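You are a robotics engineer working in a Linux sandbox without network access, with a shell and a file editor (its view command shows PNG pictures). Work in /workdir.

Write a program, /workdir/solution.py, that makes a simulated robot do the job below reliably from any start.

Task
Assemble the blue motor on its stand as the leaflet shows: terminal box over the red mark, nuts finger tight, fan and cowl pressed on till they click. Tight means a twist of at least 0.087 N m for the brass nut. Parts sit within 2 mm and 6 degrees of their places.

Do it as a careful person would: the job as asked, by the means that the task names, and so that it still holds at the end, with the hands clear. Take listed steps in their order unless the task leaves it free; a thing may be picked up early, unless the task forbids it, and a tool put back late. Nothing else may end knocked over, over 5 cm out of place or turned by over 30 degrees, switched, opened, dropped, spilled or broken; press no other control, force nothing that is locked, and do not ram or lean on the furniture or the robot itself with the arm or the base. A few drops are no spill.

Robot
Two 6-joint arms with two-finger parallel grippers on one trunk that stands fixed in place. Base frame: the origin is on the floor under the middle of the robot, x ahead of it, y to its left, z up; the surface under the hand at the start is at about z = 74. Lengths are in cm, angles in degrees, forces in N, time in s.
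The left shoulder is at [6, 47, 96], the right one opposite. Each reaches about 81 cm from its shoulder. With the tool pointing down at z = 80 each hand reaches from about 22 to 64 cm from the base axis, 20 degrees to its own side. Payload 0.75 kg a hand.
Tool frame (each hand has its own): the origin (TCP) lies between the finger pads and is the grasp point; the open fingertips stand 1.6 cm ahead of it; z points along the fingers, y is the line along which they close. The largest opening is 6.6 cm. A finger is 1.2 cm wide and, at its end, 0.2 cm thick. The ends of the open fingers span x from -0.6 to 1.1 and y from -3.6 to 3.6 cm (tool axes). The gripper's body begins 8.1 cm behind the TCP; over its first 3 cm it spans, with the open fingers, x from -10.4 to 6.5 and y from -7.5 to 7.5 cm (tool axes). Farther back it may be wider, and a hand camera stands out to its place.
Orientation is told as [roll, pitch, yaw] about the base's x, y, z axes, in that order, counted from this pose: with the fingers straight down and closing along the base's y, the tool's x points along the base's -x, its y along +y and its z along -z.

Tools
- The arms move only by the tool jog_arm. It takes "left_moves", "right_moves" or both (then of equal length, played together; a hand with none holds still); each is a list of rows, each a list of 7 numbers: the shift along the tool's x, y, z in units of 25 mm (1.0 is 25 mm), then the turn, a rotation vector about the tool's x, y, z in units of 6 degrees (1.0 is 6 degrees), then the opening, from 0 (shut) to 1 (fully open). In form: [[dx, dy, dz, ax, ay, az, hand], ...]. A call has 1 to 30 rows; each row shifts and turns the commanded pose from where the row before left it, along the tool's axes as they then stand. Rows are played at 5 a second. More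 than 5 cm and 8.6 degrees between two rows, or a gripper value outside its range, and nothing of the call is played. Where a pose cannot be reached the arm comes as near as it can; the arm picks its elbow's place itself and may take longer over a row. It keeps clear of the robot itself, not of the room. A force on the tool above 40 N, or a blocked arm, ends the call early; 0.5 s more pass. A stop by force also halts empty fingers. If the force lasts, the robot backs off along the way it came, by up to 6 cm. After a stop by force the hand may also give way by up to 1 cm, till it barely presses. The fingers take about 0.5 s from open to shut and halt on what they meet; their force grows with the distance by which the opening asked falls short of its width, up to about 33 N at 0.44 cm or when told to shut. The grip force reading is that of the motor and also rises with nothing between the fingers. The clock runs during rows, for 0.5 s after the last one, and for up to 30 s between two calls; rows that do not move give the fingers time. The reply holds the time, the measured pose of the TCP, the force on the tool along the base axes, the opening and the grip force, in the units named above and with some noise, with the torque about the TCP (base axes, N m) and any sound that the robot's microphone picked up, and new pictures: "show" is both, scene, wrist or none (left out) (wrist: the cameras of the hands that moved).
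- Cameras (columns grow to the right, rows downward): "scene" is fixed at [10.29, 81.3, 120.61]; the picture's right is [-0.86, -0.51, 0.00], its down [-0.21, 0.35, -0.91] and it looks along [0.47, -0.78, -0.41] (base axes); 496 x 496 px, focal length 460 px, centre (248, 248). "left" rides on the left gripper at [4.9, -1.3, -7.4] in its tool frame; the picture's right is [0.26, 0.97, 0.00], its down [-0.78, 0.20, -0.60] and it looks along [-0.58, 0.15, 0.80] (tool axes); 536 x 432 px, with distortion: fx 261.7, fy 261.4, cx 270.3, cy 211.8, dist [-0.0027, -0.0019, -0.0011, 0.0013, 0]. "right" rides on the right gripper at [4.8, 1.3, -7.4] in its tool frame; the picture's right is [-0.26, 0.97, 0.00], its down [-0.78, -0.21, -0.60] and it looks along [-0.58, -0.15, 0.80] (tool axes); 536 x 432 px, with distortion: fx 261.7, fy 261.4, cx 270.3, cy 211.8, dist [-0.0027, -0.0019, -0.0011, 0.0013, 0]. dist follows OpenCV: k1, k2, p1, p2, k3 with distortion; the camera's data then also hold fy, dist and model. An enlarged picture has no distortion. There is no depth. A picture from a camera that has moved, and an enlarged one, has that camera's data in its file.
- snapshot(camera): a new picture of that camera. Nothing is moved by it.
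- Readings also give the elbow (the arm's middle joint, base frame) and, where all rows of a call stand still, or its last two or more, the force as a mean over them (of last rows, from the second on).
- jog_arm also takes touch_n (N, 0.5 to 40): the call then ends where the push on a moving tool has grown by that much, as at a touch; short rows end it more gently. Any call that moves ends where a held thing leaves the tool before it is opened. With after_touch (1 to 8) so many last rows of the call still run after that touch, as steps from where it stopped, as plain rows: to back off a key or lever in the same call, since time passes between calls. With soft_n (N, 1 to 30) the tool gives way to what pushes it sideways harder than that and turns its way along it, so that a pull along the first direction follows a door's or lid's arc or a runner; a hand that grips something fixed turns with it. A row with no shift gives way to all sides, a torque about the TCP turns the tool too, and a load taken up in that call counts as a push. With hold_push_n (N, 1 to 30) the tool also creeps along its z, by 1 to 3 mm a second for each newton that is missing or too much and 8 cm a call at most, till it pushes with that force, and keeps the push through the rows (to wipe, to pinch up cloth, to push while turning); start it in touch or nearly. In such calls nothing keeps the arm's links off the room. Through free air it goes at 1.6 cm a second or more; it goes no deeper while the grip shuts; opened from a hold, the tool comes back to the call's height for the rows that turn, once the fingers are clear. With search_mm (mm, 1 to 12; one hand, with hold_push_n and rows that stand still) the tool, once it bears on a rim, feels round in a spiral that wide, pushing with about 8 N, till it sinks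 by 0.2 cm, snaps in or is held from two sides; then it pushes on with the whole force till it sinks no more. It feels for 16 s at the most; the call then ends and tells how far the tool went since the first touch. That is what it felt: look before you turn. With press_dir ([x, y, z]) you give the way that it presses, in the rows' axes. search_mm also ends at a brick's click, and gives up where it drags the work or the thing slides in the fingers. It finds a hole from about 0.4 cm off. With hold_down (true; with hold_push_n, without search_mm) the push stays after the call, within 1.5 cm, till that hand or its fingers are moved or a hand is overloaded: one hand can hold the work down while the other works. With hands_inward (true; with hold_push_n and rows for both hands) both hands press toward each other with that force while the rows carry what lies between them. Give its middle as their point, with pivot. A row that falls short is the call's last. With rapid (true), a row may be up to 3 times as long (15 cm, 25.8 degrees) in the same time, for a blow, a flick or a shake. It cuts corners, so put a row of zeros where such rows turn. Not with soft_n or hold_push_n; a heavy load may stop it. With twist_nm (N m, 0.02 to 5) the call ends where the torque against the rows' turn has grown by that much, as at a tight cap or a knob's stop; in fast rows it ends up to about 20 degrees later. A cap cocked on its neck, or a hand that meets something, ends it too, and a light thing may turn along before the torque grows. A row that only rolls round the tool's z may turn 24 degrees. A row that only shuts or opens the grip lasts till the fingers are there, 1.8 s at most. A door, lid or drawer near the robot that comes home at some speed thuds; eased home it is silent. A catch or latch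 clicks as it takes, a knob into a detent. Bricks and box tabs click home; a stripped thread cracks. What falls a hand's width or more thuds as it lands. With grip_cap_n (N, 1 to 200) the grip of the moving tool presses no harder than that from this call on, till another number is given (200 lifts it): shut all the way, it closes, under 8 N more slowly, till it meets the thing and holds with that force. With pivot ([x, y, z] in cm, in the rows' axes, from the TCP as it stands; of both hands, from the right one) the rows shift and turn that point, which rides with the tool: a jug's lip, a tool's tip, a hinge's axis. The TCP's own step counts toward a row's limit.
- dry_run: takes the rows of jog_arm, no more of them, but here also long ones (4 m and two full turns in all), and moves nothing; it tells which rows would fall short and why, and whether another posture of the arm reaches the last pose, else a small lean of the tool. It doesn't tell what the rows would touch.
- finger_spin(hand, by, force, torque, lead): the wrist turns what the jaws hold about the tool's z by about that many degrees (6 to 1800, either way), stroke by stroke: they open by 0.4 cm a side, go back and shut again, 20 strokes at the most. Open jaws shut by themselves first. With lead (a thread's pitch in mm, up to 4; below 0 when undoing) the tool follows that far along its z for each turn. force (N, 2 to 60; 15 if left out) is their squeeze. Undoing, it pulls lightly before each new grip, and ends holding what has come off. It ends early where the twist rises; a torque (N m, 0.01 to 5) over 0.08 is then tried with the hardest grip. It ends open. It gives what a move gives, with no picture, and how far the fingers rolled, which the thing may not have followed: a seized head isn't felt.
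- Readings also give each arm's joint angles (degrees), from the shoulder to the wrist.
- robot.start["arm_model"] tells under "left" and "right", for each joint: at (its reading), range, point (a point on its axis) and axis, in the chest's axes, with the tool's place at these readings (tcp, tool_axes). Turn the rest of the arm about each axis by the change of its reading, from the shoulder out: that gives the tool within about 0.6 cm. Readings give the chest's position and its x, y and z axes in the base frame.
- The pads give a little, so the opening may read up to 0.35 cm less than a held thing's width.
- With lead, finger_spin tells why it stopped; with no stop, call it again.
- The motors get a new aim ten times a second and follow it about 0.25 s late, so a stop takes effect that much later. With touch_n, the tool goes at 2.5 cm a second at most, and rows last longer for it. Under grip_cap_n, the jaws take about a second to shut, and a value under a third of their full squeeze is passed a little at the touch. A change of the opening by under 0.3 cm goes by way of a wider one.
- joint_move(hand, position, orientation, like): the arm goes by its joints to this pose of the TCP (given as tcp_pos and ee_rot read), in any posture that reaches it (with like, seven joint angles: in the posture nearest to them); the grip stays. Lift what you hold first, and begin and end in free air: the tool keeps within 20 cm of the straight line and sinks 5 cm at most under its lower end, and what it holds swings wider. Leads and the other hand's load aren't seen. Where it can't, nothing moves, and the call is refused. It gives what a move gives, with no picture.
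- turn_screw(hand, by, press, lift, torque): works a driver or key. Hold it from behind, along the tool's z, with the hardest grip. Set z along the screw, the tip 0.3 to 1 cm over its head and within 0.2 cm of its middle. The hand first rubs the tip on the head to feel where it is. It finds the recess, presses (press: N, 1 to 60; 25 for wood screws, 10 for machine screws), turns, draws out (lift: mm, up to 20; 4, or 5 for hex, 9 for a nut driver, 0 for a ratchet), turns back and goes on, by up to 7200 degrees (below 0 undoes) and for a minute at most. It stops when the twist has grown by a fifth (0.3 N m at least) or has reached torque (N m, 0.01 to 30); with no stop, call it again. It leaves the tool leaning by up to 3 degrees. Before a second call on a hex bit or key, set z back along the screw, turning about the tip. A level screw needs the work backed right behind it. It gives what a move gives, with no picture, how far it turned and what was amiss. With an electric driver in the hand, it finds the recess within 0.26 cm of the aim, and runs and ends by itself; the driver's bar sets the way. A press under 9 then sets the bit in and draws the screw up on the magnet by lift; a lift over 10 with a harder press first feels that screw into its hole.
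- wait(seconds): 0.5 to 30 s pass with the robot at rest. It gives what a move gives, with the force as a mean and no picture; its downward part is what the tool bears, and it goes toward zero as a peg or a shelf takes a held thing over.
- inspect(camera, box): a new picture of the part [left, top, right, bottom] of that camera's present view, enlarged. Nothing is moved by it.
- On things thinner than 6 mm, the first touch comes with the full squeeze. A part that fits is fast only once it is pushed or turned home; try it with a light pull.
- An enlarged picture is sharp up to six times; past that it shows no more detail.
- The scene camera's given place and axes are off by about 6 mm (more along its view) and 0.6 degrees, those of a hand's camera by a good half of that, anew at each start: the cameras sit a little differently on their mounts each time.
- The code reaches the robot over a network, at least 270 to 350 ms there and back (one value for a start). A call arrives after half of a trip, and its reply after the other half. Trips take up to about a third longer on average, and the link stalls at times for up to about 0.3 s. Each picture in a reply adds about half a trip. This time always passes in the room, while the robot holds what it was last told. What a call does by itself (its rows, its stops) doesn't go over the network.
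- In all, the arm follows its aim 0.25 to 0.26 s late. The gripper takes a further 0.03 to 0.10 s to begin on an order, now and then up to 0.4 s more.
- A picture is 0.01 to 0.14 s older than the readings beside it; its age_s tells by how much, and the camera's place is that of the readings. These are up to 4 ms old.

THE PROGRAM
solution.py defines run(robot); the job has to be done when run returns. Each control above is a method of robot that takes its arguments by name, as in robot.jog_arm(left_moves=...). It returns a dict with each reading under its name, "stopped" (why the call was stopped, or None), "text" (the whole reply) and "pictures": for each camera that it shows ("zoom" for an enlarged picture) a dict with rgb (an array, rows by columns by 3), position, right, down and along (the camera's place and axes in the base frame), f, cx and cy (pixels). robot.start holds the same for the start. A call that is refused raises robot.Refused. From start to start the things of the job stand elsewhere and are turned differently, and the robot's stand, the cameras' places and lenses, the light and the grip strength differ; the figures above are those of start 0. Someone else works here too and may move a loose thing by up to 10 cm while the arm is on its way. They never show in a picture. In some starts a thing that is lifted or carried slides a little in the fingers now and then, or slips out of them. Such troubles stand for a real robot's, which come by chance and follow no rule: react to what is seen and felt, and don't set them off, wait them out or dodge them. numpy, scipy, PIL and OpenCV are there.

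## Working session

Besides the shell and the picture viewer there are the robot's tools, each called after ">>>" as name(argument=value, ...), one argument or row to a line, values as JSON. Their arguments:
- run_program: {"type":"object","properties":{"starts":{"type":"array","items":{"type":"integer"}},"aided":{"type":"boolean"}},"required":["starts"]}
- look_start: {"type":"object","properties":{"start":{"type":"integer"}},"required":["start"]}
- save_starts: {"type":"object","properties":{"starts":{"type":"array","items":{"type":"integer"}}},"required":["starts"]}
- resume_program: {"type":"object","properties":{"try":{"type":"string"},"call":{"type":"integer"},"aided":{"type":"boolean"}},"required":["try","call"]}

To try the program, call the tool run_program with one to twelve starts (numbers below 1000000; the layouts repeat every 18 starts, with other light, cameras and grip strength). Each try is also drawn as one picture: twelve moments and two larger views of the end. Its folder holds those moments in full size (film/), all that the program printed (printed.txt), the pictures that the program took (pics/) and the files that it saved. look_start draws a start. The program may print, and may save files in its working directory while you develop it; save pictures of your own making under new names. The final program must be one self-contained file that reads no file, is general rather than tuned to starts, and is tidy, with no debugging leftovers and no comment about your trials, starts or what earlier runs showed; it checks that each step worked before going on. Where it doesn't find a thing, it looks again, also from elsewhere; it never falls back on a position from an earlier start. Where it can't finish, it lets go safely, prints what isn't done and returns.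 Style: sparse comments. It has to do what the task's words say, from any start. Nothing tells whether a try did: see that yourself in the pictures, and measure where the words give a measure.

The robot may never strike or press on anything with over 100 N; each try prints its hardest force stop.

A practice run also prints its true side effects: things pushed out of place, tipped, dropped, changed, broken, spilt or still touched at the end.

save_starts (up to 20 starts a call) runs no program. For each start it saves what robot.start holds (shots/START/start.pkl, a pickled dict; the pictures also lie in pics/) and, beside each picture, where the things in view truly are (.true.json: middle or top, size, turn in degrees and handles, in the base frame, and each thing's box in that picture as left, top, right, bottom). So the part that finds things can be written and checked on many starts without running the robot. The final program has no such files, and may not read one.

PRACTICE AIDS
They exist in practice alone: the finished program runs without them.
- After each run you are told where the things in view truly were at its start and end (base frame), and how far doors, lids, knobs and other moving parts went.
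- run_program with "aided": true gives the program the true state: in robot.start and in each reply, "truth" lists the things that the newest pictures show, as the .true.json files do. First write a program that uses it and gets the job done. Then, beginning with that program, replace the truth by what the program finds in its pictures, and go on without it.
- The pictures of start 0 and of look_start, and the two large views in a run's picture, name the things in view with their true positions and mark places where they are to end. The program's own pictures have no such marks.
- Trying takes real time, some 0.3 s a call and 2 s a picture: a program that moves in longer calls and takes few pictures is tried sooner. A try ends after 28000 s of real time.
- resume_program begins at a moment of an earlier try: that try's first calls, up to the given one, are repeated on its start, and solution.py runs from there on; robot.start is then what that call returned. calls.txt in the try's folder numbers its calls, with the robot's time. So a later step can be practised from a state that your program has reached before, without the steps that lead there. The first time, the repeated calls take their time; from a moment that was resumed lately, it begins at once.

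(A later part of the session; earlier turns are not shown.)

```bash
cd /workdir && cat src/e_world.py src/f_move.py src/g_survey.py
```

```text
# ---------------------------------------------------------------- what is where

# Unknowns of an arm: joint offsets, camera mount, sag, and play that differs from pose to pose.
PLAY_DOUBT = np.array([0.04, 0.05, 0.07, 0.1, 0.1, 0.1])
ARM_DOUBT = np.r_[1, 0.7, 0.7, 3, 1.5, 3, [0.35] * 3, [0.35] * 3, 0.25, 0.25, 0.4, PLAY_DOUBT]
SLOT = {'left': slice(0, 21), 'right': slice(21, 42), 'scene': slice(42, 48), 'stand': slice(48, 54)}


class World:
    """Estimates the errors of arms and cameras together with the poses of the things that they see."""

    def __init__(self, robot):
        self.robot = robot
        self.x = np.zeros(54)
        self.cov = np.diag(np.r_[ARM_DOUBT, ARM_DOUBT, [0.7] * 3, [0.6] * 3, 3, 3, 0.03, 0.01, 0.01, 4] ** 2)
        self.hands = {name: Hand(robot, name, self.x[SLOT[name]]) for name in ('left', 'right')}
        self.stand_guess = np.eye(4)
        self.stand = Thing(STAND, 'stand', np.eye(4))
        self.things, self.trays, self.bench = [], [], None
        self.lost_at, self.done = {}, 0
        self.lenses = {name: View(picture).lens() for name, picture in robot.start['pictures'].items()}

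    def anchor(self, name, x=None, joints=None):
        x = self.x if x is None else x
        if name == 'bench':
            return np.eye(4)
        if name == 'stand':
            return nudged(self.stand_guess, x[SLOT[name]])
        return self.hands[name].tool(joints and joints[name], x[SLOT[name]])

    def pose(self, thing):
        return self.anchor(thing.anchor) @ thing.local

    def camera(self, view, x=None):
        x = self.x if x is None else x
        if view.name == 'scene':
            return nudged(view.read, x[SLOT['scene']])
        return self.anchor(view.name, x, view.joints) @ self.hands[view.name].eye(x[SLOT[view.name]])

    def motor(self):
        return [self.stand] + [t for t in self.things if t.anchor == 'stand']

    def fingers(self, hand):
        return [Thing(None, hand.name, frame([0, side * hand.gap / 2, 0]), spread(0.01, 0.01, 0.1, 0.1), shape)
                for side, shape in FINGERTIPS.items()]

    def forget_play(self, hand, scale=1.0):
        at = np.arange(54)[SLOT[hand.name]][15:]
        self.x[at] = self.cov[at] = self.cov[:, at] = 0
        self.cov[at, at] = (PLAY_DOUBT * scale) ** 2

    def view(self, name, picture):
        view = View(picture)
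        view.name, view.joints = name, {n: hand.q for n, hand in self.hands.items()}
        if name in self.hands:
            hand = self.hands[name]
            hand.q = view.joints[name] = hand.joints_at(view.read @ inv(hand.mount), hand.q)
            for side in (-1, 1):
                corners = np.array([[(x, side * (y + hand.gap / 2), z) for x in (x0, x1) for y in (y0, y1)]
                                    for z, x0, x1, y0, y1 in FINGER])
                uv = view.pixels(carry(inv(hand.eye()), corners))
                for a, b in zip(uv, uv[1:]):
                    cv2.fillConvexPoly(view.free, cv2.convexHull(np.r_[a, b].astype(np.int32)), 0)
            view.free = cv2.erode(view.free, np.ones((2 * int(1.5 + view.f / 250) + 1,) * 2, np.uint8))
        view.pose = self.camera(view)
        return view

    def look(self, name, point=None, radius=None):
        """A new picture, enlarged round a point if one is given."""
        if point is None:
            return self.view(name, self.robot.snapshot(camera=name)['pictures'][name])
        f, centre, size, pose = self.lenses[name]
        if name in self.hands:
            pose = self.hands[name].tool() @ self.hands[name].eye()
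        local = carry(inv(pose), point)
        scale = f / max(local[2], 1)
        half = size * np.clip(radius * scale / size[1], 1 / 12, 0.49)
        middle = np.clip(centre + local[:2] * scale, half, size - half)
        box = [int(round(v)) for v in (*(middle - half), *(middle + half))]
        return self.view(name, self.robot.inspect(camera=name, box=box)['pictures']['zoom'])

    def fit(self, view, things, learn=True, search=0.0, start=None):
        """Draws the things' edges onto those of the picture and leaves on each how well it then matches.

        The first thing is sought up to `search` cm away. Returns a function that makes the outcome the new belief.
        """
        loose = [t for t in things if t.doubt is not None]
        slots = {t: slice(54 + 6 * i, 60 + 6 * i) for i, t in enumerate(loose)}
        cov = block_diag(self.cov if learn else np.eye(54) * 1e-10, *[t.doubt + np.eye(6) * 1e-10 for t in loose])
        prior = np.linalg.inv(cov)
        d = np.zeros(len(cov))
        if start is not None:
            d[:54] = start

        def anchors(x):
            into = inv(self.camera(view, x))
            return {name: into @ self.anchor(name, x, view.joints) for name in {t.anchor for t in things}}

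        def poses():
            at = anchors(self.x + d[:54])
            return [at[t.anchor] @ (nudged(t.local, d[slots[t]]) if t in slots else t.local) for t in things]

        base = anchors(self.x)
        drift = {name: np.zeros((6, len(d))) for name in base}
        for name in ({view.name} | set(base)) & set(SLOT) if learn else ():
            for i in range(54)[SLOT[name]]:
                for key, moved in anchors(self.x + 0.01 * np.eye(54)[i]).items():
                    drift[key][:, i] = gap_to(np.eye(4), moved @ inv(base[key])) * 100
        levers = []
        for t, M in zip(things, poses()):
            lever = drift[t.anchor].copy()
            if t in slots:
                R = base[t.anchor][:3, :3]
                lever[:, slots[t]] = np.block([[R, np.radians(np.cross(M[:3, 3], R.T)).T], [0 * R, R]])
            levers.append(lever)

        def outlines():
            placed = list(zip(things, poses()))
            return [view.edges_of(t.shape, M, [(o.shape, N) for o, N in placed if o is not t and o.kind])
                    for t, M in placed]

        seen = outlines()
        if search and len(seen[0][0]) > 10:
            M, rows = poses()[0], seen[0][0]
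            middle = carry(M, rows[:, :3].mean(0))
            grid = np.array([(x, y, 0) for x in range(-15, 16) for y in range(-15, 16)]) * search / 15
            score = view.likeness(rows, M, grid, max(1.5, search / 15 * view.f / middle[2]))
            shift = grid[np.argmax(score * (1 - 0.1 * (grid ** 2).sum(1) / search ** 2))]
            across = np.c_[np.eye(2), -middle[:2] / middle[2]]
            J = np.c_[across, np.radians(np.cross(middle, across))] @ levers[0]
            d += cov @ J.T @ np.linalg.solve(J @ cov @ J.T + 1e-6 * np.eye(2), shift[:2])
        for turn, width in enumerate((5, 5, 4, 3, 3, 2, 2, 1.5, 1.2, 1.2)):
            if turn == 5 or (search and turn == 0):
                seen = outlines()
            H, b = prior.copy(), -prior @ d
            for t, M, lever, (rows, share) in zip(things, poses(), levers, seen):
                t.match, t.seen = 0.0, share
                if len(rows) < 8:
                    continue
                local = carry(M, rows[:, :3])
                normals = view.normals(local, rows[:, 3:6] @ M[:3, :3].T)
                scale = view.f / local[:, 2]
                sigma = np.hypot(width, 0.008 * width * scale)
                offsets, strength = view.edges_across(view.pixels(local), normals, int(2.3 * sigma.mean()) + 1)
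                pull = strength * np.exp(-0.5 * (offsets / sigma[:, None]) ** 2)
                total = pull.sum(1) + 1e-9
                weight = rows[:, 9] * total / (total + 0.25) / (3 * sigma ** 2)
                g = np.c_[normals, -(normals * local[:, :2]).sum(1) / local[:, 2]] * scale[:, None]
                J = np.c_[g, np.radians(np.cross(local, g))]
                H += lever.T @ (J.T @ (J * weight[:, None])) @ lever
                b += lever.T @ (J.T @ (weight * (pull * offsets).sum(1) / total))
                t.match = float(np.average(np.minimum(2 * pull.max(1), 1), weights=rows[:, 9]))
            d += np.linalg.solve(H, b)
        for t, M in zip(things, poses()):
            t.tint = float(view.tint(t.shape, M)[0])

        def accept():
            after = np.linalg.inv(H)
            if learn:
                self.x += d[:54]
                self.cov = (after[:54, :54] + after[:54, :54].T) / 2
                view.pose = self.camera(view)
            for thing, slot in slots.items():
                thing.local, thing.doubt = nudged(thing.local, d[slot]), after[slot, slot]
        return accept

    def detect(self, view, kind, centre, radius, count=1, fallen=False, least=0.6):
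        """Things of this kind that lie near centre, the best matching first."""
        turns = np.arange(0, kind.period, 25 / kind.radius ** 0.7 if kind is not NUT else 15) if kind.period else [0]
        if fallen and kind.lying:
            lying = frame(-rot_y(90)[:, 2] * kind.height / 2, rot_y(90))
            rests = [frame(UP * (z + kind.lying), rot_z(a)) @ lying for z in kind.levels
                     for a in np.arange(0, 360, 16 / kind.span ** 0.5)]
        else:
            rests = [frame(UP * z, rot_z(a)) for z in kind.levels[:None if fallen else 1] for a in turns]
        step = float(np.clip(0.16 * kind.span ** 0.6, 0.15, 0.4))
        found = []
        for T in view.candidates(kind.shape, rests, np.asarray(centre), radius, step, 2 * count + 3):
            thing = Thing(kind, 'bench', T, spread(0.5, 0.12, 0.3, 8))
            self.fit(view, [thing], learn=False)()
            if thing.match > least and thing.tint > 0.5 and thing.seen > 0.5:
                found.append(thing)
        best = []
        for thing in sorted(found, key=lambda t: -t.match):
            if all(norm(self.middle(thing) - self.middle(other)) > 1.3 * kind.radius for other in best):
                best.append(thing)
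        return best[:count]

    def middle(self, thing):
        return carry(self.pose(thing), UP * thing.kind.height / 2)


# ---------------------------------------------------------------- getting about

OVERHEAD = BENCH + 16.5


def distance_to_cylinders(points, cylinders):
    x, y, radius, z0, z1 = cylinders.T
    out = np.hypot(points[:, 0:1] - x, points[:, 1:2] - y) - radius
    over = np.maximum(points[:, 2:3] - z1, z0 - points[:, 2:3])
    return np.where((out > 0) & (over > 0), np.hypot(out, over), np.maximum(out, over))


def lowest(T, load):
    points = [FINGER_POINTS[:8] + [0, 3.3, 0], FINGER_POINTS[:8] - [0, 3.5, 0], BODY_CORNERS]
    if load:
        points.append(carry(load.local, load.kind.cloud))
    return carry(T, np.concatenate(points))[:, 2].min()


def climb(hand, T, level, load):
    """Poses from T straight up, till all of the hand and its load is above the level."""
    poses, lift, weight = [T], 0, weight_of(load)
    stretch = max(min(hand.stretch(T) + 0.3, 60.3), longest_stretch(weight) + 0.6 - weight / 2)
    while lowest(poses[-1], load) < level:
        lift += min(1 + lift / 2, 3 - 2 * weight, level + 0.2 - lowest(poses[-1], load))
        poses.append(hand.leaned_to_reach(shifted(T, UP * lift), stretch))
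    return poses


def route(hand, start, goal, load):
    """The way up, and the way across and down again; a short way is taken at the height of its ends."""
    way = gap_to(start, goal)
    level = max(lowest(start, load), lowest(goal, load)) - 0.3 if norm(way[:2]) < 2.5 and norm(way[3:]) < 8 else OVERHEAD
    for extra in (0, 2, 4, 6):
        up, down = climb(hand, start, level + extra, load), climb(hand, goal, level + extra, load)
        a, b = hand.inverse(hand.spared(up, load)[-1]), hand.inverse(down[-1])
        steps = int(np.abs((b - a) / [3, 4, 5, 7, 7, 7]).max() * (1 + 1.5 * weight_of(load))) + 2
        across = [hand.forward(q) for q in np.linspace(a, b, steps)[1:-1]]
        if all(lowest(T, load) > level - 0.7 for T in across):
            break
    return up[1:], across + down[::-1]


class Mover(World):
    """Moves the hands between places without meeting anything."""

    def travel(self, hand, goal):
        for _ in range(2):
            up, onward = route(hand, hand.tool(), goal, hand.load)
            why = None
            if hand.drift > 20 and not weight_of(hand.load) and lowest(onward[0], hand.load) > OVERHEAD - 1:
                why, up = hand.follow(up), []
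                hand.resync()
            why = why or hand.follow(up + onward)
            self.forget_play(hand)
            if not why:
                return
        raise Trouble(f'the {hand.name} arm stopped: {why}')

    def park(self, hand):
        spot = frame(hand.shoulder + [27, 6 * hand.side, 5], attitude(13 * hand.side, 0))
        if norm(hand.tool()[:3, 3] - spot[:3, 3]) > 3:
            self.travel(hand, spot)

    def use(self, hand):
        for other in self.hands.values():
            if other is not hand:
                self.park(other)
        return hand

    def nearest_hand(self, point):
        return min(self.hands.values(), key=lambda hand: norm(hand.shoulder[:2] - point[:2]))

    def face(self, hand, point, distance=24.0, lean=0.0, turn=0.0, roll=0.0):
        """Goes to where the hand's camera looks at a point from above everything else."""
        eye, yaw, hand.opening = hand.eye(), heading(point - hand.shoulder), 1.0
        for more in range(0, 60, 4):
            R = rot_z(yaw) @ rot_y(-more) @ attitude(turn, lean) @ rot([roll, 0, 0])
            T = frame(point - R @ carry(eye, [0, -0.25 * distance, 0.97 * distance]), R)
            T = shifted(T, [max(0, 24 - T[0, 3]), 0, max(0, OVERHEAD + 0.3 - lowest(T, hand.load))])
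            if hand.reaches(T):
                return self.travel(self.use(hand), T)
        raise Trouble(f'the {hand.name} arm cannot look there')


# ---------------------------------------------------------------- finding things

class Finder(Mover):
    """Calibrates the arms on the stand and finds the parts."""

    def see_fingers(self, hand):
        view = self.look(hand.name, carry(hand.tool(), [0.3, 0, 0.8]), 4.5)
        view.free[:] = 1
        fingers = self.fingers(hand)
        accept = self.fit(view, fingers, search=0.9)
        if min(finger.match for finger in fingers) > 0.45:
            accept()

    def stand_sightings(self):
        """Likely poses of the stand, from one picture after another."""
        middle = np.array([48.0, 3.0, DECK])
        for thing in self.detect(self.look('scene', middle, 22), STAND, middle, 24, 2, least=0.4):
            yield thing.local
        for y in (10, -10, 28, -28):
            spot = middle * [1, 0, 1] + [0, y, 0]
            hand = self.nearest_hand(spot)
            self.face(hand, spot, 30)
            for thing in self.detect(self.look(hand.name), STAND, spot, 20, 2, least=0.35):
                yield thing.local

    def see_stand(self, hand, first):
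        view = self.look(hand.name, carry(self.pose(self.stand), UP * 2), 11 if first else 9)
        best = (0.42, None)
        for twist, roll in ((0, 0), (4, 0), (-4, 0), (0, 4), (0, -4), (3, 3), (3, -3), (-3, 3), (-3, -3))[:9 if first else 1]:
            start = np.zeros(len(self.x))
            start[SLOT[hand.name]][[3, 5]] = twist, roll
            accept = self.fit(view, self.motor(), search=3.5 if first else 0.8, start=start)
            if self.stand.match > best[0]:
                best = (self.stand.match, accept)
        log('stand', hand.name, best[0], self.stand.match)
        if best[1]:
            best[1]()
        return best[1] is not None

    def calibrate(self, hand):
        good = 0
        for lean, turn, roll in ((5, 0, 0), (5, 25, 0), (15, 50, 15), (32, 0, 0), (15, -50, -15), (-10, -20, 10)):
            self.face(hand, carry(self.pose(self.stand), UP * 2), 24, lean, turn, roll)
            good += self.see_stand(hand, first=not good) or (good and self.see_stand(hand, first=True))
        log('errors', hand.name, hand.errors[:15], 'stand', self.pose(self.stand)[:3, 3], heading(self.pose(self.stand)[:, 0]))
        return good >= 4

    def find_stand(self):
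        for hand in self.hands.values():
            self.see_fingers(hand)
        x, cov = self.x.copy(), self.cov.copy()
        for pose in self.stand_sightings():
            self.stand_guess = frame([*pose[:2, 3], DECK], rot_z(heading(pose[:, 0])))
            if all(self.calibrate(hand) for hand in self.hands.values()):
                return
            self.x[:], self.cov = x, cov.copy()
        raise Trouble('the stand was not found')

    def lacking(self, kind):
        return NEEDED[kind] - sum(thing.kind is kind for thing in self.things)

    def is_new(self, view, thing):
        """Whether what was seen is something else than a piece of a known thing."""
        middle, eye = self.middle(thing), view.pose[:3, 3]
        ray = middle + np.outer(np.arange(-3, 15, 0.3), unit(eye - middle))
        for other in [self.stand] + self.things:
            depth = distance_to_cylinders(carry(inv(self.pose(other)), ray), other.kind.bulk).min(1)
            if depth[10] < -0.3 or (thing.kind.span < 1 and other is not self.stand and depth.min() < 0.2):
                return False
            if other.kind is thing.kind and norm(self.middle(other) - middle) < 1.3 * thing.kind.radius:
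                return False
        return True

    def find_box(self, view, stator):
        """Turns the stator's model by quarters till its box and cup lie on the two black sides; True if it did."""
        T, drum, light = self.pose(stator), Shape(1).turned([(4.2, 0), (4.2, 6.6), (0, 6.6)]), np.full(4, np.nan)
        for side in range(4):
            spots = (ring(0.5, 3.4, 12) + [5.3, 0, 0]) @ rot_z(90 * side).T
            uv = view.project(carry(T, spots[~drum.hides(spots, carry(inv(T), view.pose[:3, 3]))]))
            uv = uv[view.shows(uv)].astype(int)
            if len(uv) > 2:
                light[side] = np.log(np.median(view.rgb[uv[:, 1], uv[:, 0]].max(1)) + 6.0)
        light = np.nan_to_num(light - (np.nanmax(light, initial=0) + np.nanmin(light, initial=9)) / 2)
        both = light + np.roll(light, -1)
        log('box', light)
        if both[0] < both.min() + 0.3:
            return False
        stator.local = stator.local @ frame(R=rot_z(90 * np.argmin(both)))
        return True

    def gather(self, view, kinds, centre, radius, fallen=False):
        for kind in kinds:
            if self.lacking(kind):
                least = 0.6 if kind.span > 3 else 0.74 if kind is WASHER else 0.7
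                for thing in self.detect(view, kind, centre, radius, NEEDED[kind] + 2 * (kind.span < 1), fallen, least):
                    if self.lacking(kind) and self.is_new(view, thing):
                        self.things.append(thing)
                        if kind is STATOR:
                            self.find_box(view, thing)

    def bench_edge(self):
        """How near to the robot the bench reaches: to the first long line that runs in front of the stand."""
        stand = self.pose(self.stand)
        spot = carry(stand, [15, 5, BENCH - DECK])
        hand = self.nearest_hand(spot)
        self.face(hand, spot, 28, -8, 25 * -hand.side)
        view, ahead = self.look(hand.name), np.arange(12, stand[0, 3] - 18.5, 0.1)
        M = inv(view.pose) @ stand @ frame([20, 0, BENCH - DECK])
        score = view.likeness(Shape(0.25).line((0, -10, 0), (0, 20, 0)).creases, M, np.outer(ahead - 20, M[:3, 0]), 1.5)
        log('edge', score.max(), ahead[np.argmax(score > max(0.2, 0.6 * score.max()))])
        return stand[0, 3] - ahead[np.argmax(score > max(0.2, 0.6 * score.max()))]

    def survey(self):
        stand = self.pose(self.stand)[:3, 3] - 3 * UP
        large = [kind for kind in NEEDED if kind.span > 1]
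        for x, y in ((-10, -20), (6, -20), (-3, -36), (8, 0), (-14, 0), (8, 18), (-10, 24), (9, 32)):
            if any(map(self.lacking, large)):
                spot = stand + [x, y, 0]
                hand = self.hands['right' if y < 0 else 'left']
                self.face(hand, spot, 28)
                self.gather(self.look(hand.name), large, spot, 20)
        rings = [self.middle(thing) for thing in self.things if thing.kind in (BEARING, SPACER)]
        for turn in (0, 30, -30):
            if rings and (self.lacking(NUT) or self.lacking(WASHER)):
                hand = self.nearest_hand(rings[0])
                self.face(hand, np.mean(rings, 0), 24, 5, turn)
                for spot in rings:
                    self.gather(self.look(hand.name, spot, 8), (BEARING, SPACER, NUT, WASHER), spot, 8)
        self.trays = [(*self.middle(t)[:2], 3.2, BENCH, TRAY_TOP) for t in self.things
                      if t.kind.span < 2 and t.local[2, 3] > BENCH + 0.5]
        covered = np.concatenate([carry(self.pose(t), t.kind.cloud)[:, :2] for t in self.things + [self.stand]])
        self.bench = np.minimum(covered.min(0), [self.bench_edge() + 0.5, 0]), covered.max(0)
        log('lacking', [(k.name, self.lacking(k)) for k in NEEDED if self.lacking(k)])

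    def lose(self, thing):
        self.lost_at[thing.kind] = np.r_[self.middle(thing)[:2], BENCH]
        self.things.remove(thing)

    def confirm(self, hand, thing, search):
        """Looks whether a thing still lies where it did, and sharpens its pose."""
        view = self.look(hand.name, self.middle(thing), 1.15 * thing.kind.span + search + 0.6)
        thing.doubt = spread(search / 2, min(0.08, 0.025 * thing.kind.span), 0.3, 6)
        accept = self.fit(view, [thing], learn=False, search=search)
        if thing.match < 0.55 or thing.tint < 0.4:
            keep(self, view, [thing], 'NOT SEEN %.2f %.2f' % (thing.match, thing.tint))
            self.lose(thing)
            raise Trouble(f'the {thing.kind.name} is no longer where it was')
        accept()
        if thing.kind is STATOR and self.find_box(view, thing):
            raise Trouble('the stator has been turned')

    def loose(self, kind):
        """A part of this kind that is still to be put on. A missing one is sought outward from where it was lost."""
        (low, high), near = self.bench, self.lost_at.get(kind, self.pose(self.stand)[:3, 3])
        grid = [np.array([x, y, BENCH]) for x in np.arange(low[0] + 6, high[0] + 6, 14)
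                for y in np.arange(low[1], high[1] + 10, 16)]
        looks = [(near, 0), (near, 50), *[(spot, 0) for spot in sorted(grid, key=lambda spot: norm(spot - near))]]
        for spot, turn in looks:
            known = [t for t in self.things if t.kind is kind and t.anchor == 'bench']
            if known:
                return max(known, key=lambda t: t.match)
            hand = self.nearest_hand(spot)
            with suppress(Trouble):
                self.face(hand, spot, 26, 0, turn * hand.side)
                if kind.span > 1:
                    self.gather(self.look(hand.name), [kind], spot, 20, True)
                for x, y in ((0, 0), (-8, -8), (-8, 8), (8, -8), (8, 8)) * (kind.span < 2):
                    if self.lacking(kind):
                        self.gather(self.look(hand.name, spot + [x, y, 0], 8), [kind], spot + [x, y, 0], 8, True)
        raise Trouble(f'the {kind.name} was not found')
```

```bash
cd /workdir && cat src/h_plan.py
```

```text
# ---------------------------------------------------------------- choosing a grasp

ALL_ROUND = range(0, 360, 15)
LEANS = (0, 4, 8, 12, 16, 20, 25, 30, 35, 40, 45)


class Grip:
    """A place to pinch a part: its middle, its width, and how low the fingertips may go."""

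    def __init__(self, point, width, floor, depth=0.25, yaws=ALL_ROUND, leans=LEANS, tilt=(0, 0, 0), ahead=0.0,
                 slack=0.9, cost=0.0):
        self.point, self.width, self.gap, self.cost = np.array(point, float), width, width + slack, cost
        grasps = []
        for lean, yaw in ((lean, yaw) for lean in leans for yaw in yaws):
            R = rot(tilt) @ attitude(yaw, lean)
            pad = np.array([0.3 + (0.3 * (depth < 0.5) + ahead) * math.sin(math.radians(lean)), 0, 1.58 - depth])
            T = frame(self.point - R @ pad, R)
            short = floor - carry(T, FINGER_POINTS[:6])[:, 2].min()
            grasps.append(shifted(T, UP * (short if ahead else max(0, short))))
        self.grasps = np.array(grasps)


def stator_grip(side, outer, floor, roll, leans, cost=0.0):
    """One finger goes into the bore, the other outside; the hand rolls outward so that the stator cannot tip."""
    floor -= 0.0087 * roll * (outer - 2.1)
    return Grip(rot_z(side) @ [outer / 2 + 0.95, 0, floor + 0.25], outer - 1.95, floor, 0.25, (side + 90, side - 90), leans,
                rot_z(side) @ [0, roll, 0], 0.9, 1.2, cost)


GRIPS = {SPACER: [Grip((0, 0, 0.25), 2.5, 0.05, 0.15)],
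         BEARING: [Grip((0, 0, 0.55), 2.6, 0.3)],
         ROTOR: [Grip((0, 0, 10.9), 1.0, 9.8, 1.0, slack=1.6),
                 Grip((0, 0, 9.2), 1.4, 8.55, 0.6, leans=range(30, 70, 5), slack=2, cost=0.5)],
         STATOR: [stator_grip(0, 6.1, 4.2, 8, (18, 24, 30, 36)), stator_grip(0, 6.1, 4.2, 8, (42,), 1.0)],
         SHIELD: [Grip((0, 0, 1.5), 3.6, 1.0, 0.45)],
         WASHER: [Grip((0, 0, 0.1), 1.36, -0.45)],
         NUT: [Grip((0, 0, 0.65), 1.2, 0.2, 0.4, range(0, 360, 60))],
         FAN: [Grip((0, 0, 1.7), 1.8, 1.3, 0.35)],
         COWL: [Grip((0, 0, 3.65), 3.0, 3.25, 0.35)],
         CAPACITOR: [Grip((0, 0, 4.7), 2.5, 4.1, 0.5)]}
SLIDING_GRIPS = [*GRIPS[STATOR], stator_grip(0, 6.1, 3.7, 3, (0,)), stator_grip(90, 4.6, 2.8, 2, (0,), 0.7),
                 *[stator_grip(side, 4.1, 4.1, 5, (0, 24, 42), 1.5) for side in (165, 195, 255, 285)]]


def upright_cylinders(kind, T):
    """Cylinders that cover a part at T."""
    rows = []
    for x, y, radius, z0, z1 in kind.bulk:
        if abs(T[2, 2]) > 0.95:
            a, b = carry(T, [(x, y, z0), (x, y, z1)])
            rows.append((*(a + b)[:2] / 2, radius, min(a[2], b[2]), max(a[2], b[2])))
        else:
            for c in carry(T, [(x, y, z) for z in np.linspace(z0, z1, int((z1 - z0) / radius) + 3)[1:-1]]):
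                rows.append((*c[:2], radius, c[2] - radius, c[2] + radius))
    return np.array(rows)


def finger_points(gap):
    one = FINGER_POINTS + [0, gap / 2, 0]
    return np.r_[one, one * [1, -1, 1]]


def distance_to_body(T, points):
    """How near the gripper's body at T, or at each of a stack of poses, comes to the points."""
    local = ((points - T[..., None, :3, 3]) @ T[..., :3, :3])[..., None, :]
    out = np.maximum(np.maximum(BODY[:, 0] - local, local - BODY[:, 1]), 0)
    return np.linalg.norm(out, axis=-1).min((-1, -2), initial=9)


class Room:
    """What stands near a spot."""

    def __init__(self, world, spot, without):
        things = [t for t in [world.stand] + world.things if t is not without and t.anchor not in world.hands]
        solids = np.concatenate([upright_cylinders(t.kind, world.pose(t)) for t in things] +
                                [world.trays + [(0, 0, 500, 0, BENCH)]])
        cloud = np.concatenate([carry(world.pose(t), t.kind.cloud) for t in things])
        self.solids = solids[np.hypot(*(solids[:, :2] - spot[:2]).T) - solids[:, 2] < 15]
        self.cloud = cloud[(np.hypot(*(cloud[:, :2] - spot[:2]).T) < 22) & (cloud[:, 2] > BENCH + 2)]

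    def round(self, points):
        return distance_to_cylinders(points, self.solids).min()

    def tightness(self, T, gap):
        """A cost for the hand's being close to things at T; infinite if it meets one."""
        body = min(distance_to_body(T, self.cloud), carry(T, BODY_CORNERS)[:, 2].min() - TRAY_TOP)
        fingers = self.round(carry(T, finger_points(gap))) if body > 0.4 else 0
        return 4 * max(0, 0.6 - fingers) + max(0, 1.5 - body) if fingers > 0.05 else math.inf


def strain(hand, T, rise, weight):
    """A cost for the arm's posture as it comes straight down to T; infinite if it cannot."""
    top, longest, q = shifted(T, UP * rise), longest_stretch(weight), np.abs(hand.inverse(T))
    cost = (np.degrees(np.arccos(np.minimum(-T[..., 2, 2], 1))) / 12 + (q[..., 3] + q[..., 5]) / 70 +
            np.maximum(30 - q[..., 4], 0) / 10 + np.maximum(hand.stretch(top) + 1.8 - longest, 0) / 4)
    return np.where((T[..., 2, 2] < -0.45) & hand.reaches(top, longest) & hand.reaches(T, longest), cost, math.inf)


class Seat:
    """Where a part is to go. It first meets its guides `entry` higher and is let go `drop` higher."""

    def __init__(self, kind, z, entry, drop=0.0, at=(0, 0), anchor='stand', turn=0):
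        self.kind, self.point, self.entry, self.drop, self.anchor = kind, np.array([*at, z], float), entry, drop, anchor
        self.turns = range(turn, turn + 360, kind.period if kind in (STATOR, SHIELD) else 15)


Plan = namedtuple('Plan', 'cost hand grip grasp seat', defaults=[math.inf] + [None] * 4)


class Planner(Finder):
    """Chooses hands, grasps and places on the bench at which a part changes hands."""

    def seat_pose(self, seat, turn=None, height=0.0):
        return self.anchor(seat.anchor) @ frame(seat.point + UP * height, rot_z(seat.turns[0] if turn is None else turn))

    def best_turn(self, hand, seat, grasp, gap, room):
        """The cost of setting a part into its seat when it is held like this, and its turn there."""
        poses = np.array([self.seat_pose(seat, turn, seat.drop + 0.3) for turn in seat.turns]) @ grasp
        costs = strain(hand, poses, seat.entry - seat.drop + 1.5, seat.kind.weight)
        best = (math.inf, seat.turns[np.argmin(hand.stretch(poses) + np.abs(hand.inverse(poses)[:, 5]) / 60)])
        for i in np.argsort(costs):
            if costs[i] < best[0]:
                sight = carry(poses[i], np.linspace(TIP, hand.eye()[:3, 3], 12)[2:])
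                cost = costs[i] + room.tightness(poses[i], gap) + 2 * (room.round(sight) < 0.3)
                best = (cost, seat.turns[i]) if cost < best[0] else best
        return best

    def grasps(self, kind, pose):
        """The ways to reach a part that lies at pose, the easiest first."""
        found = [Plan(grip.cost + cost, hand, grip, grasp) for hand in self.hands.values() for grip in GRIPS[kind]
                 for grasp, cost in zip(grip.grasps, strain(hand, pose @ grip.grasps, 2.5, kind.weight)) if cost < math.inf]
        return sorted(found, key=lambda plan: plan.cost)

    def direct(self, thing, pose, seat, limit=math.inf, grasps=None):
        """The best way to take a thing from pose to a seat in one go."""
        here, there = Room(self, pose[:3, 3], thing), Room(self, self.seat_pose(seat)[:3, 3], thing)
        best, known = Plan(), {}
        for cost, hand, grip, grasp, _ in self.grasps(thing.kind, pose) if grasps is None else grasps:
            limit = min(limit, best.cost)
            if cost >= limit:
                break
            key = (hand, grip, *grasp[2].round(2), round(heading(grasp[:, 1])) % seat.turns.step)
            if key not in known:
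                known[key] = self.best_turn(hand, seat, grasp, grip.width + 0.4, there)[0]
            cost += known[key]
            if cost < limit:
                cost += here.tightness(pose @ grasp, grip.gap)
                if cost < limit:
                    best = Plan(cost, hand, grip, grasp, seat)
        return best

    def stops(self, thing, avoid=()):
        """Roomy places on the bench that both arms reach, the best first; for each, its seats and their costs."""
        (low, high), kind = self.bench, thing.kind
        grid = np.array([(x, y, BENCH + 0.5) for x in np.arange(low[0] + min(kind.radius, 4) + 1.5, high[0], 1.5)
                         for y in np.arange(max(low[1], -24), min(high[1], 24), 1.5)])
        solids = np.r_[self.solids([self.stand] + [t for t in self.things if t is not thing]),
                       np.reshape([*self.trays, *avoid], (-1, 5))]
        room = distance_to_cylinders(grid, solids).min(1) - kind.bulk[:2, 2].max()
        far = np.max([np.hypot(*(grid[:, :2] - hand.shoulder[:2]).T) for hand in self.hands.values()], axis=0)
        spots = []
        for i in np.argsort(np.maximum(far - 56, 0) / 4 + np.maximum(5 - room, 0) / 2 + np.maximum(30 - grid[:, 0], 0) / 10):
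            if room[i] > 1 and far[i] < 76 and all(norm(grid[i] - spot) > 2.5 for spot in spots):
                spots.append(grid[i])
                seats = [Seat(kind, min(kind.levels), 0.3, 0, grid[i, :2], 'bench', turn)
                         for turn in range(0, kind.period if kind in (STATOR, SHIELD) else 1, 15)]
                clear = [distance_to_cylinders(carry(self.seat_pose(seat), kind.cloud), solids).min() for seat in seats]
                yield [(seat, max(0, 2 - gap)) for seat, gap in zip(seats, clear) if gap > 0.7]

    def plan(self, thing, seat):
        """The next leg of a thing's way to its seat: there, or to a place where it can be gripped anew."""
        pose, kind = self.pose(thing), thing.kind
        grasps = self.grasps(kind, pose)
        best = self.direct(thing, pose, seat, grasps=grasps)
        for n, stops in enumerate(self.stops(thing)):
            if best.cost < kind.relay + 1 or (n > 7 and best.hand):
                break
            for stop, extra in stops:
                first = self.direct(thing, pose, stop, best.cost - kind.relay - extra, grasps)
                if first.hand:
                    cost = kind.relay + extra + first.cost
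                    cost += self.direct(thing, self.seat_pose(stop), seat, best.cost - cost).cost
                    if cost < best.cost:
                        best = first._replace(cost=cost)
        if not best.hand:
            raise Trouble(f'the {kind.name} cannot be reached')
        return best

    def aside(self, thing, path):
        """How a thing is taken out of the stator's path."""
        for stops in self.stops(thing, np.concatenate([upright_cylinders(STATOR, T) for T in path]) + [0, 0, 2.2, -2, 0]):
            plans = [self.direct(thing, self.pose(thing), stop) for stop, _ in stops]
            if any(plan.hand for plan in plans):
                return min(plans, key=lambda plan: plan.cost)
        raise Trouble(f'there is no room for the {thing.kind.name}')

    def nearest_stop(self, hand):
        """A place at which the load can be set down as it is held."""
        for stop, _ in (pair for stops in self.stops(hand.load) for pair in stops):
            if self.best_turn(hand, stop, inv(hand.load.local), hand.gap, Room(self, stop.point, hand.load))[0] < math.inf:
                return stop
        raise Trouble(f'there is no room for the {hand.load.kind.name}')

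    def solids(self, things):
        return np.concatenate([upright_cylinders(t.kind, self.pose(t)) for t in things] + [np.zeros((0, 5))])

    def can_haul(self, hand, thing, grasp, pose, goal):
        """Whether a heavy thing gets from pose to goal, clear of all else, with what the shoulder can lift."""
        load = Thing(thing.kind, hand.name, inv(grasp))
        try:
            up, onward = route(hand, pose @ grasp, goal @ grasp, load)
        except Trouble:
            return False
        poses = np.array(hand.spared([pose @ grasp] + up + onward, load))
        solids = self.solids([self.stand] + [t for t in self.things if t is not thing and t.kind.span > 2])
        clear = [distance_to_cylinders(carry(T @ load.local, thing.kind.cloud), solids).min() for T in poses[:len(up)]]
        lifts = hand.inverse(poses)[:, 1]
        return (min(clear) > min(1.5, clear[0] - 0.1) and hand.reaches(poses, longest_stretch(thing.kind.weight) + 0.6).all()
                and norm(poses[-1] - onward[-1]) < 0.01 and (hand.lifts(poses[-1], load) or lifts.min() < lifts[-1] - 1.5))

    def sliding_plan(self, thing, seat):
        """How the stator is slid along the bench to where one arm can lift it onto its seat.

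        Returns the legs as (plan, poses) and the light things that lie in its way.
        """
        start, (low, _), stand = self.pose(thing), self.bench, self.pose(self.stand)[:3, 3]
        first = np.minimum(np.ceil((low + [5.5, 7] - start[:2, 3]) / 2), 0).astype(int)
        last = np.maximum((stand[:2] + [5, 14] - start[:2, 3]) // 2, 0).astype(int)
        size = (*(last - first + 1), 24)
        cells = np.array([nudged(start, np.r_[2 * (first + (i, j)), 0, 0, 0, 15 * k]) for i, j, k in np.ndindex(size)])
        cells, home, reserve = cells.reshape(*size, 4, 4), (*map(int, -first), 0), np.ones(size)
        reserve[home] = 0

        def clearance(solids):
            return np.min([(np.linalg.norm((cells @ [x, y, 0, 1])[..., None, :2] - solids[:, :2], axis=-1) -
                            solids[:, 2] - radius).min(-1) for x, y, radius, _, _ in thing.kind.bulk], axis=0)

        light = {t: clearance(self.solids([t])) for t in self.things if t.kind in (SHIELD, COWL, CAPACITOR, FAN)}
        fixed = clearance(np.r_[self.solids([self.stand] + [t for t in self.things if t is not thing and t not in light]),
                                np.reshape(self.trays, (-1, 5))])
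        toll = np.where(fixed < min(1, fixed[home]), math.inf, 0.1 + 0.1 * np.maximum(2.5 - fixed, 0))
        for clear in light.values():
            toll += 0.5 * (clear < min(1.2, clear[home])) + 0.05 * np.clip(2.5 - clear, 0, 2)
        tall = np.concatenate([carry(self.pose(t), t.kind.cloud) for t in self.motor()])
        tall = tall[tall[:, 2] > DECK + 3][::5]

        holds, there = [], Room(self, stand, thing)
        for hand, grip in ((hand, grip) for hand in self.hands.values() for grip in SLIDING_GRIPS):
            for grasp in grip.grasps:
                tools = cells @ grasp
                cost = strain(hand, tools, 3, 0.3) + toll
                near = (cost < math.inf) & (np.linalg.norm(tools[..., :2, 3] - stand[:2], axis=-1) < 21)
                cost[near] += np.where(distance_to_body(tools[near], tall) < 1.5, math.inf, 0)
                lift, goal = np.full(size, math.inf), None
                if grip in GRIPS[STATOR]:
                    seating, turn = self.best_turn(hand, seat, grasp, grip.width + 0.2, there)
                    goal = self.seat_pose(seat, turn, seat.entry + 2.3)
                    easy = hand.lifts(tools, Thing(STATOR, hand.name, inv(grasp)), 2 * reserve)
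                    high = hand.inverse(tools)[..., 1] < hand.inverse(goal @ grasp)[1] - 2 - 1.5 * reserve
                    lift = np.where(easy | high, cost + grip.cost + seating + 0.7 * ~easy + np.maximum(4 - fixed, 0) / 4,
                                    math.inf)
                holds.append((Plan(grip.cost, hand, grip, grasp, seat), cost, lift, goal))

        moves = [(i, j, 0, math.hypot(i, j)) for i in (-1, 0, 1) for j in (-1, 0, 1) if i or j] + [(0, 0, 1, 1), (0, 0, -1, 1)]
        queue, came = [(0.0, ('rest', 0, home), None)], {}
        while queue:
            spent, state, before = heapq.heappop(queue)
            if state in came:
                continue
            came[state] = before
            mode, n, cell = state
            if mode == 'lift':
                plan, _, _, goal = holds[n]
                if self.can_haul(plan.hand, thing, plan.grasp, cells[cell], goal):
                    break
                continue
            if mode == 'rest':
                ways = [(extra, (kind, m, cell)) for m, (plan, cost, lift, _) in enumerate(holds)
                        for extra, kind in ((2 + plan.cost + cost[cell] / 2, 'slide'), (lift[cell], 'lift'))]
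            else:
                ways = [(0, ('rest', 0, cell))]
                for i, j, k, length in moves:
                    to = (cell[0] + i, cell[1] + j, (cell[2] + k) % 24)
                    if 0 <= to[0] < size[0] and 0 <= to[1] < size[1]:
                        ways.append((length * (toll[to] + 0.01 * holds[n][1][to]), ('slide', n, to)))
            for extra, after in ways:
                if extra < math.inf and after not in came:
                    heapq.heappush(queue, (spent + float(extra), after, state))
        else:
            raise Trouble('the stator cannot be brought within reach')
        legs, passed = [], []
        while state:
            mode, n, cell = state
            if mode != 'rest':
                passed.insert(0, cell)
            elif passed:
                legs, passed = [(plan, passed)] + legs, []
            plan, state = holds[n][0], came[state]
        in_way = [t for t, clear in light.items()
                  if any(clear[cell] < min(1.2, clear[home]) for _, passed in legs for cell in passed)]
        return [(plan, [cells[cell] for cell in passed]) for plan, passed in legs], in_way
```

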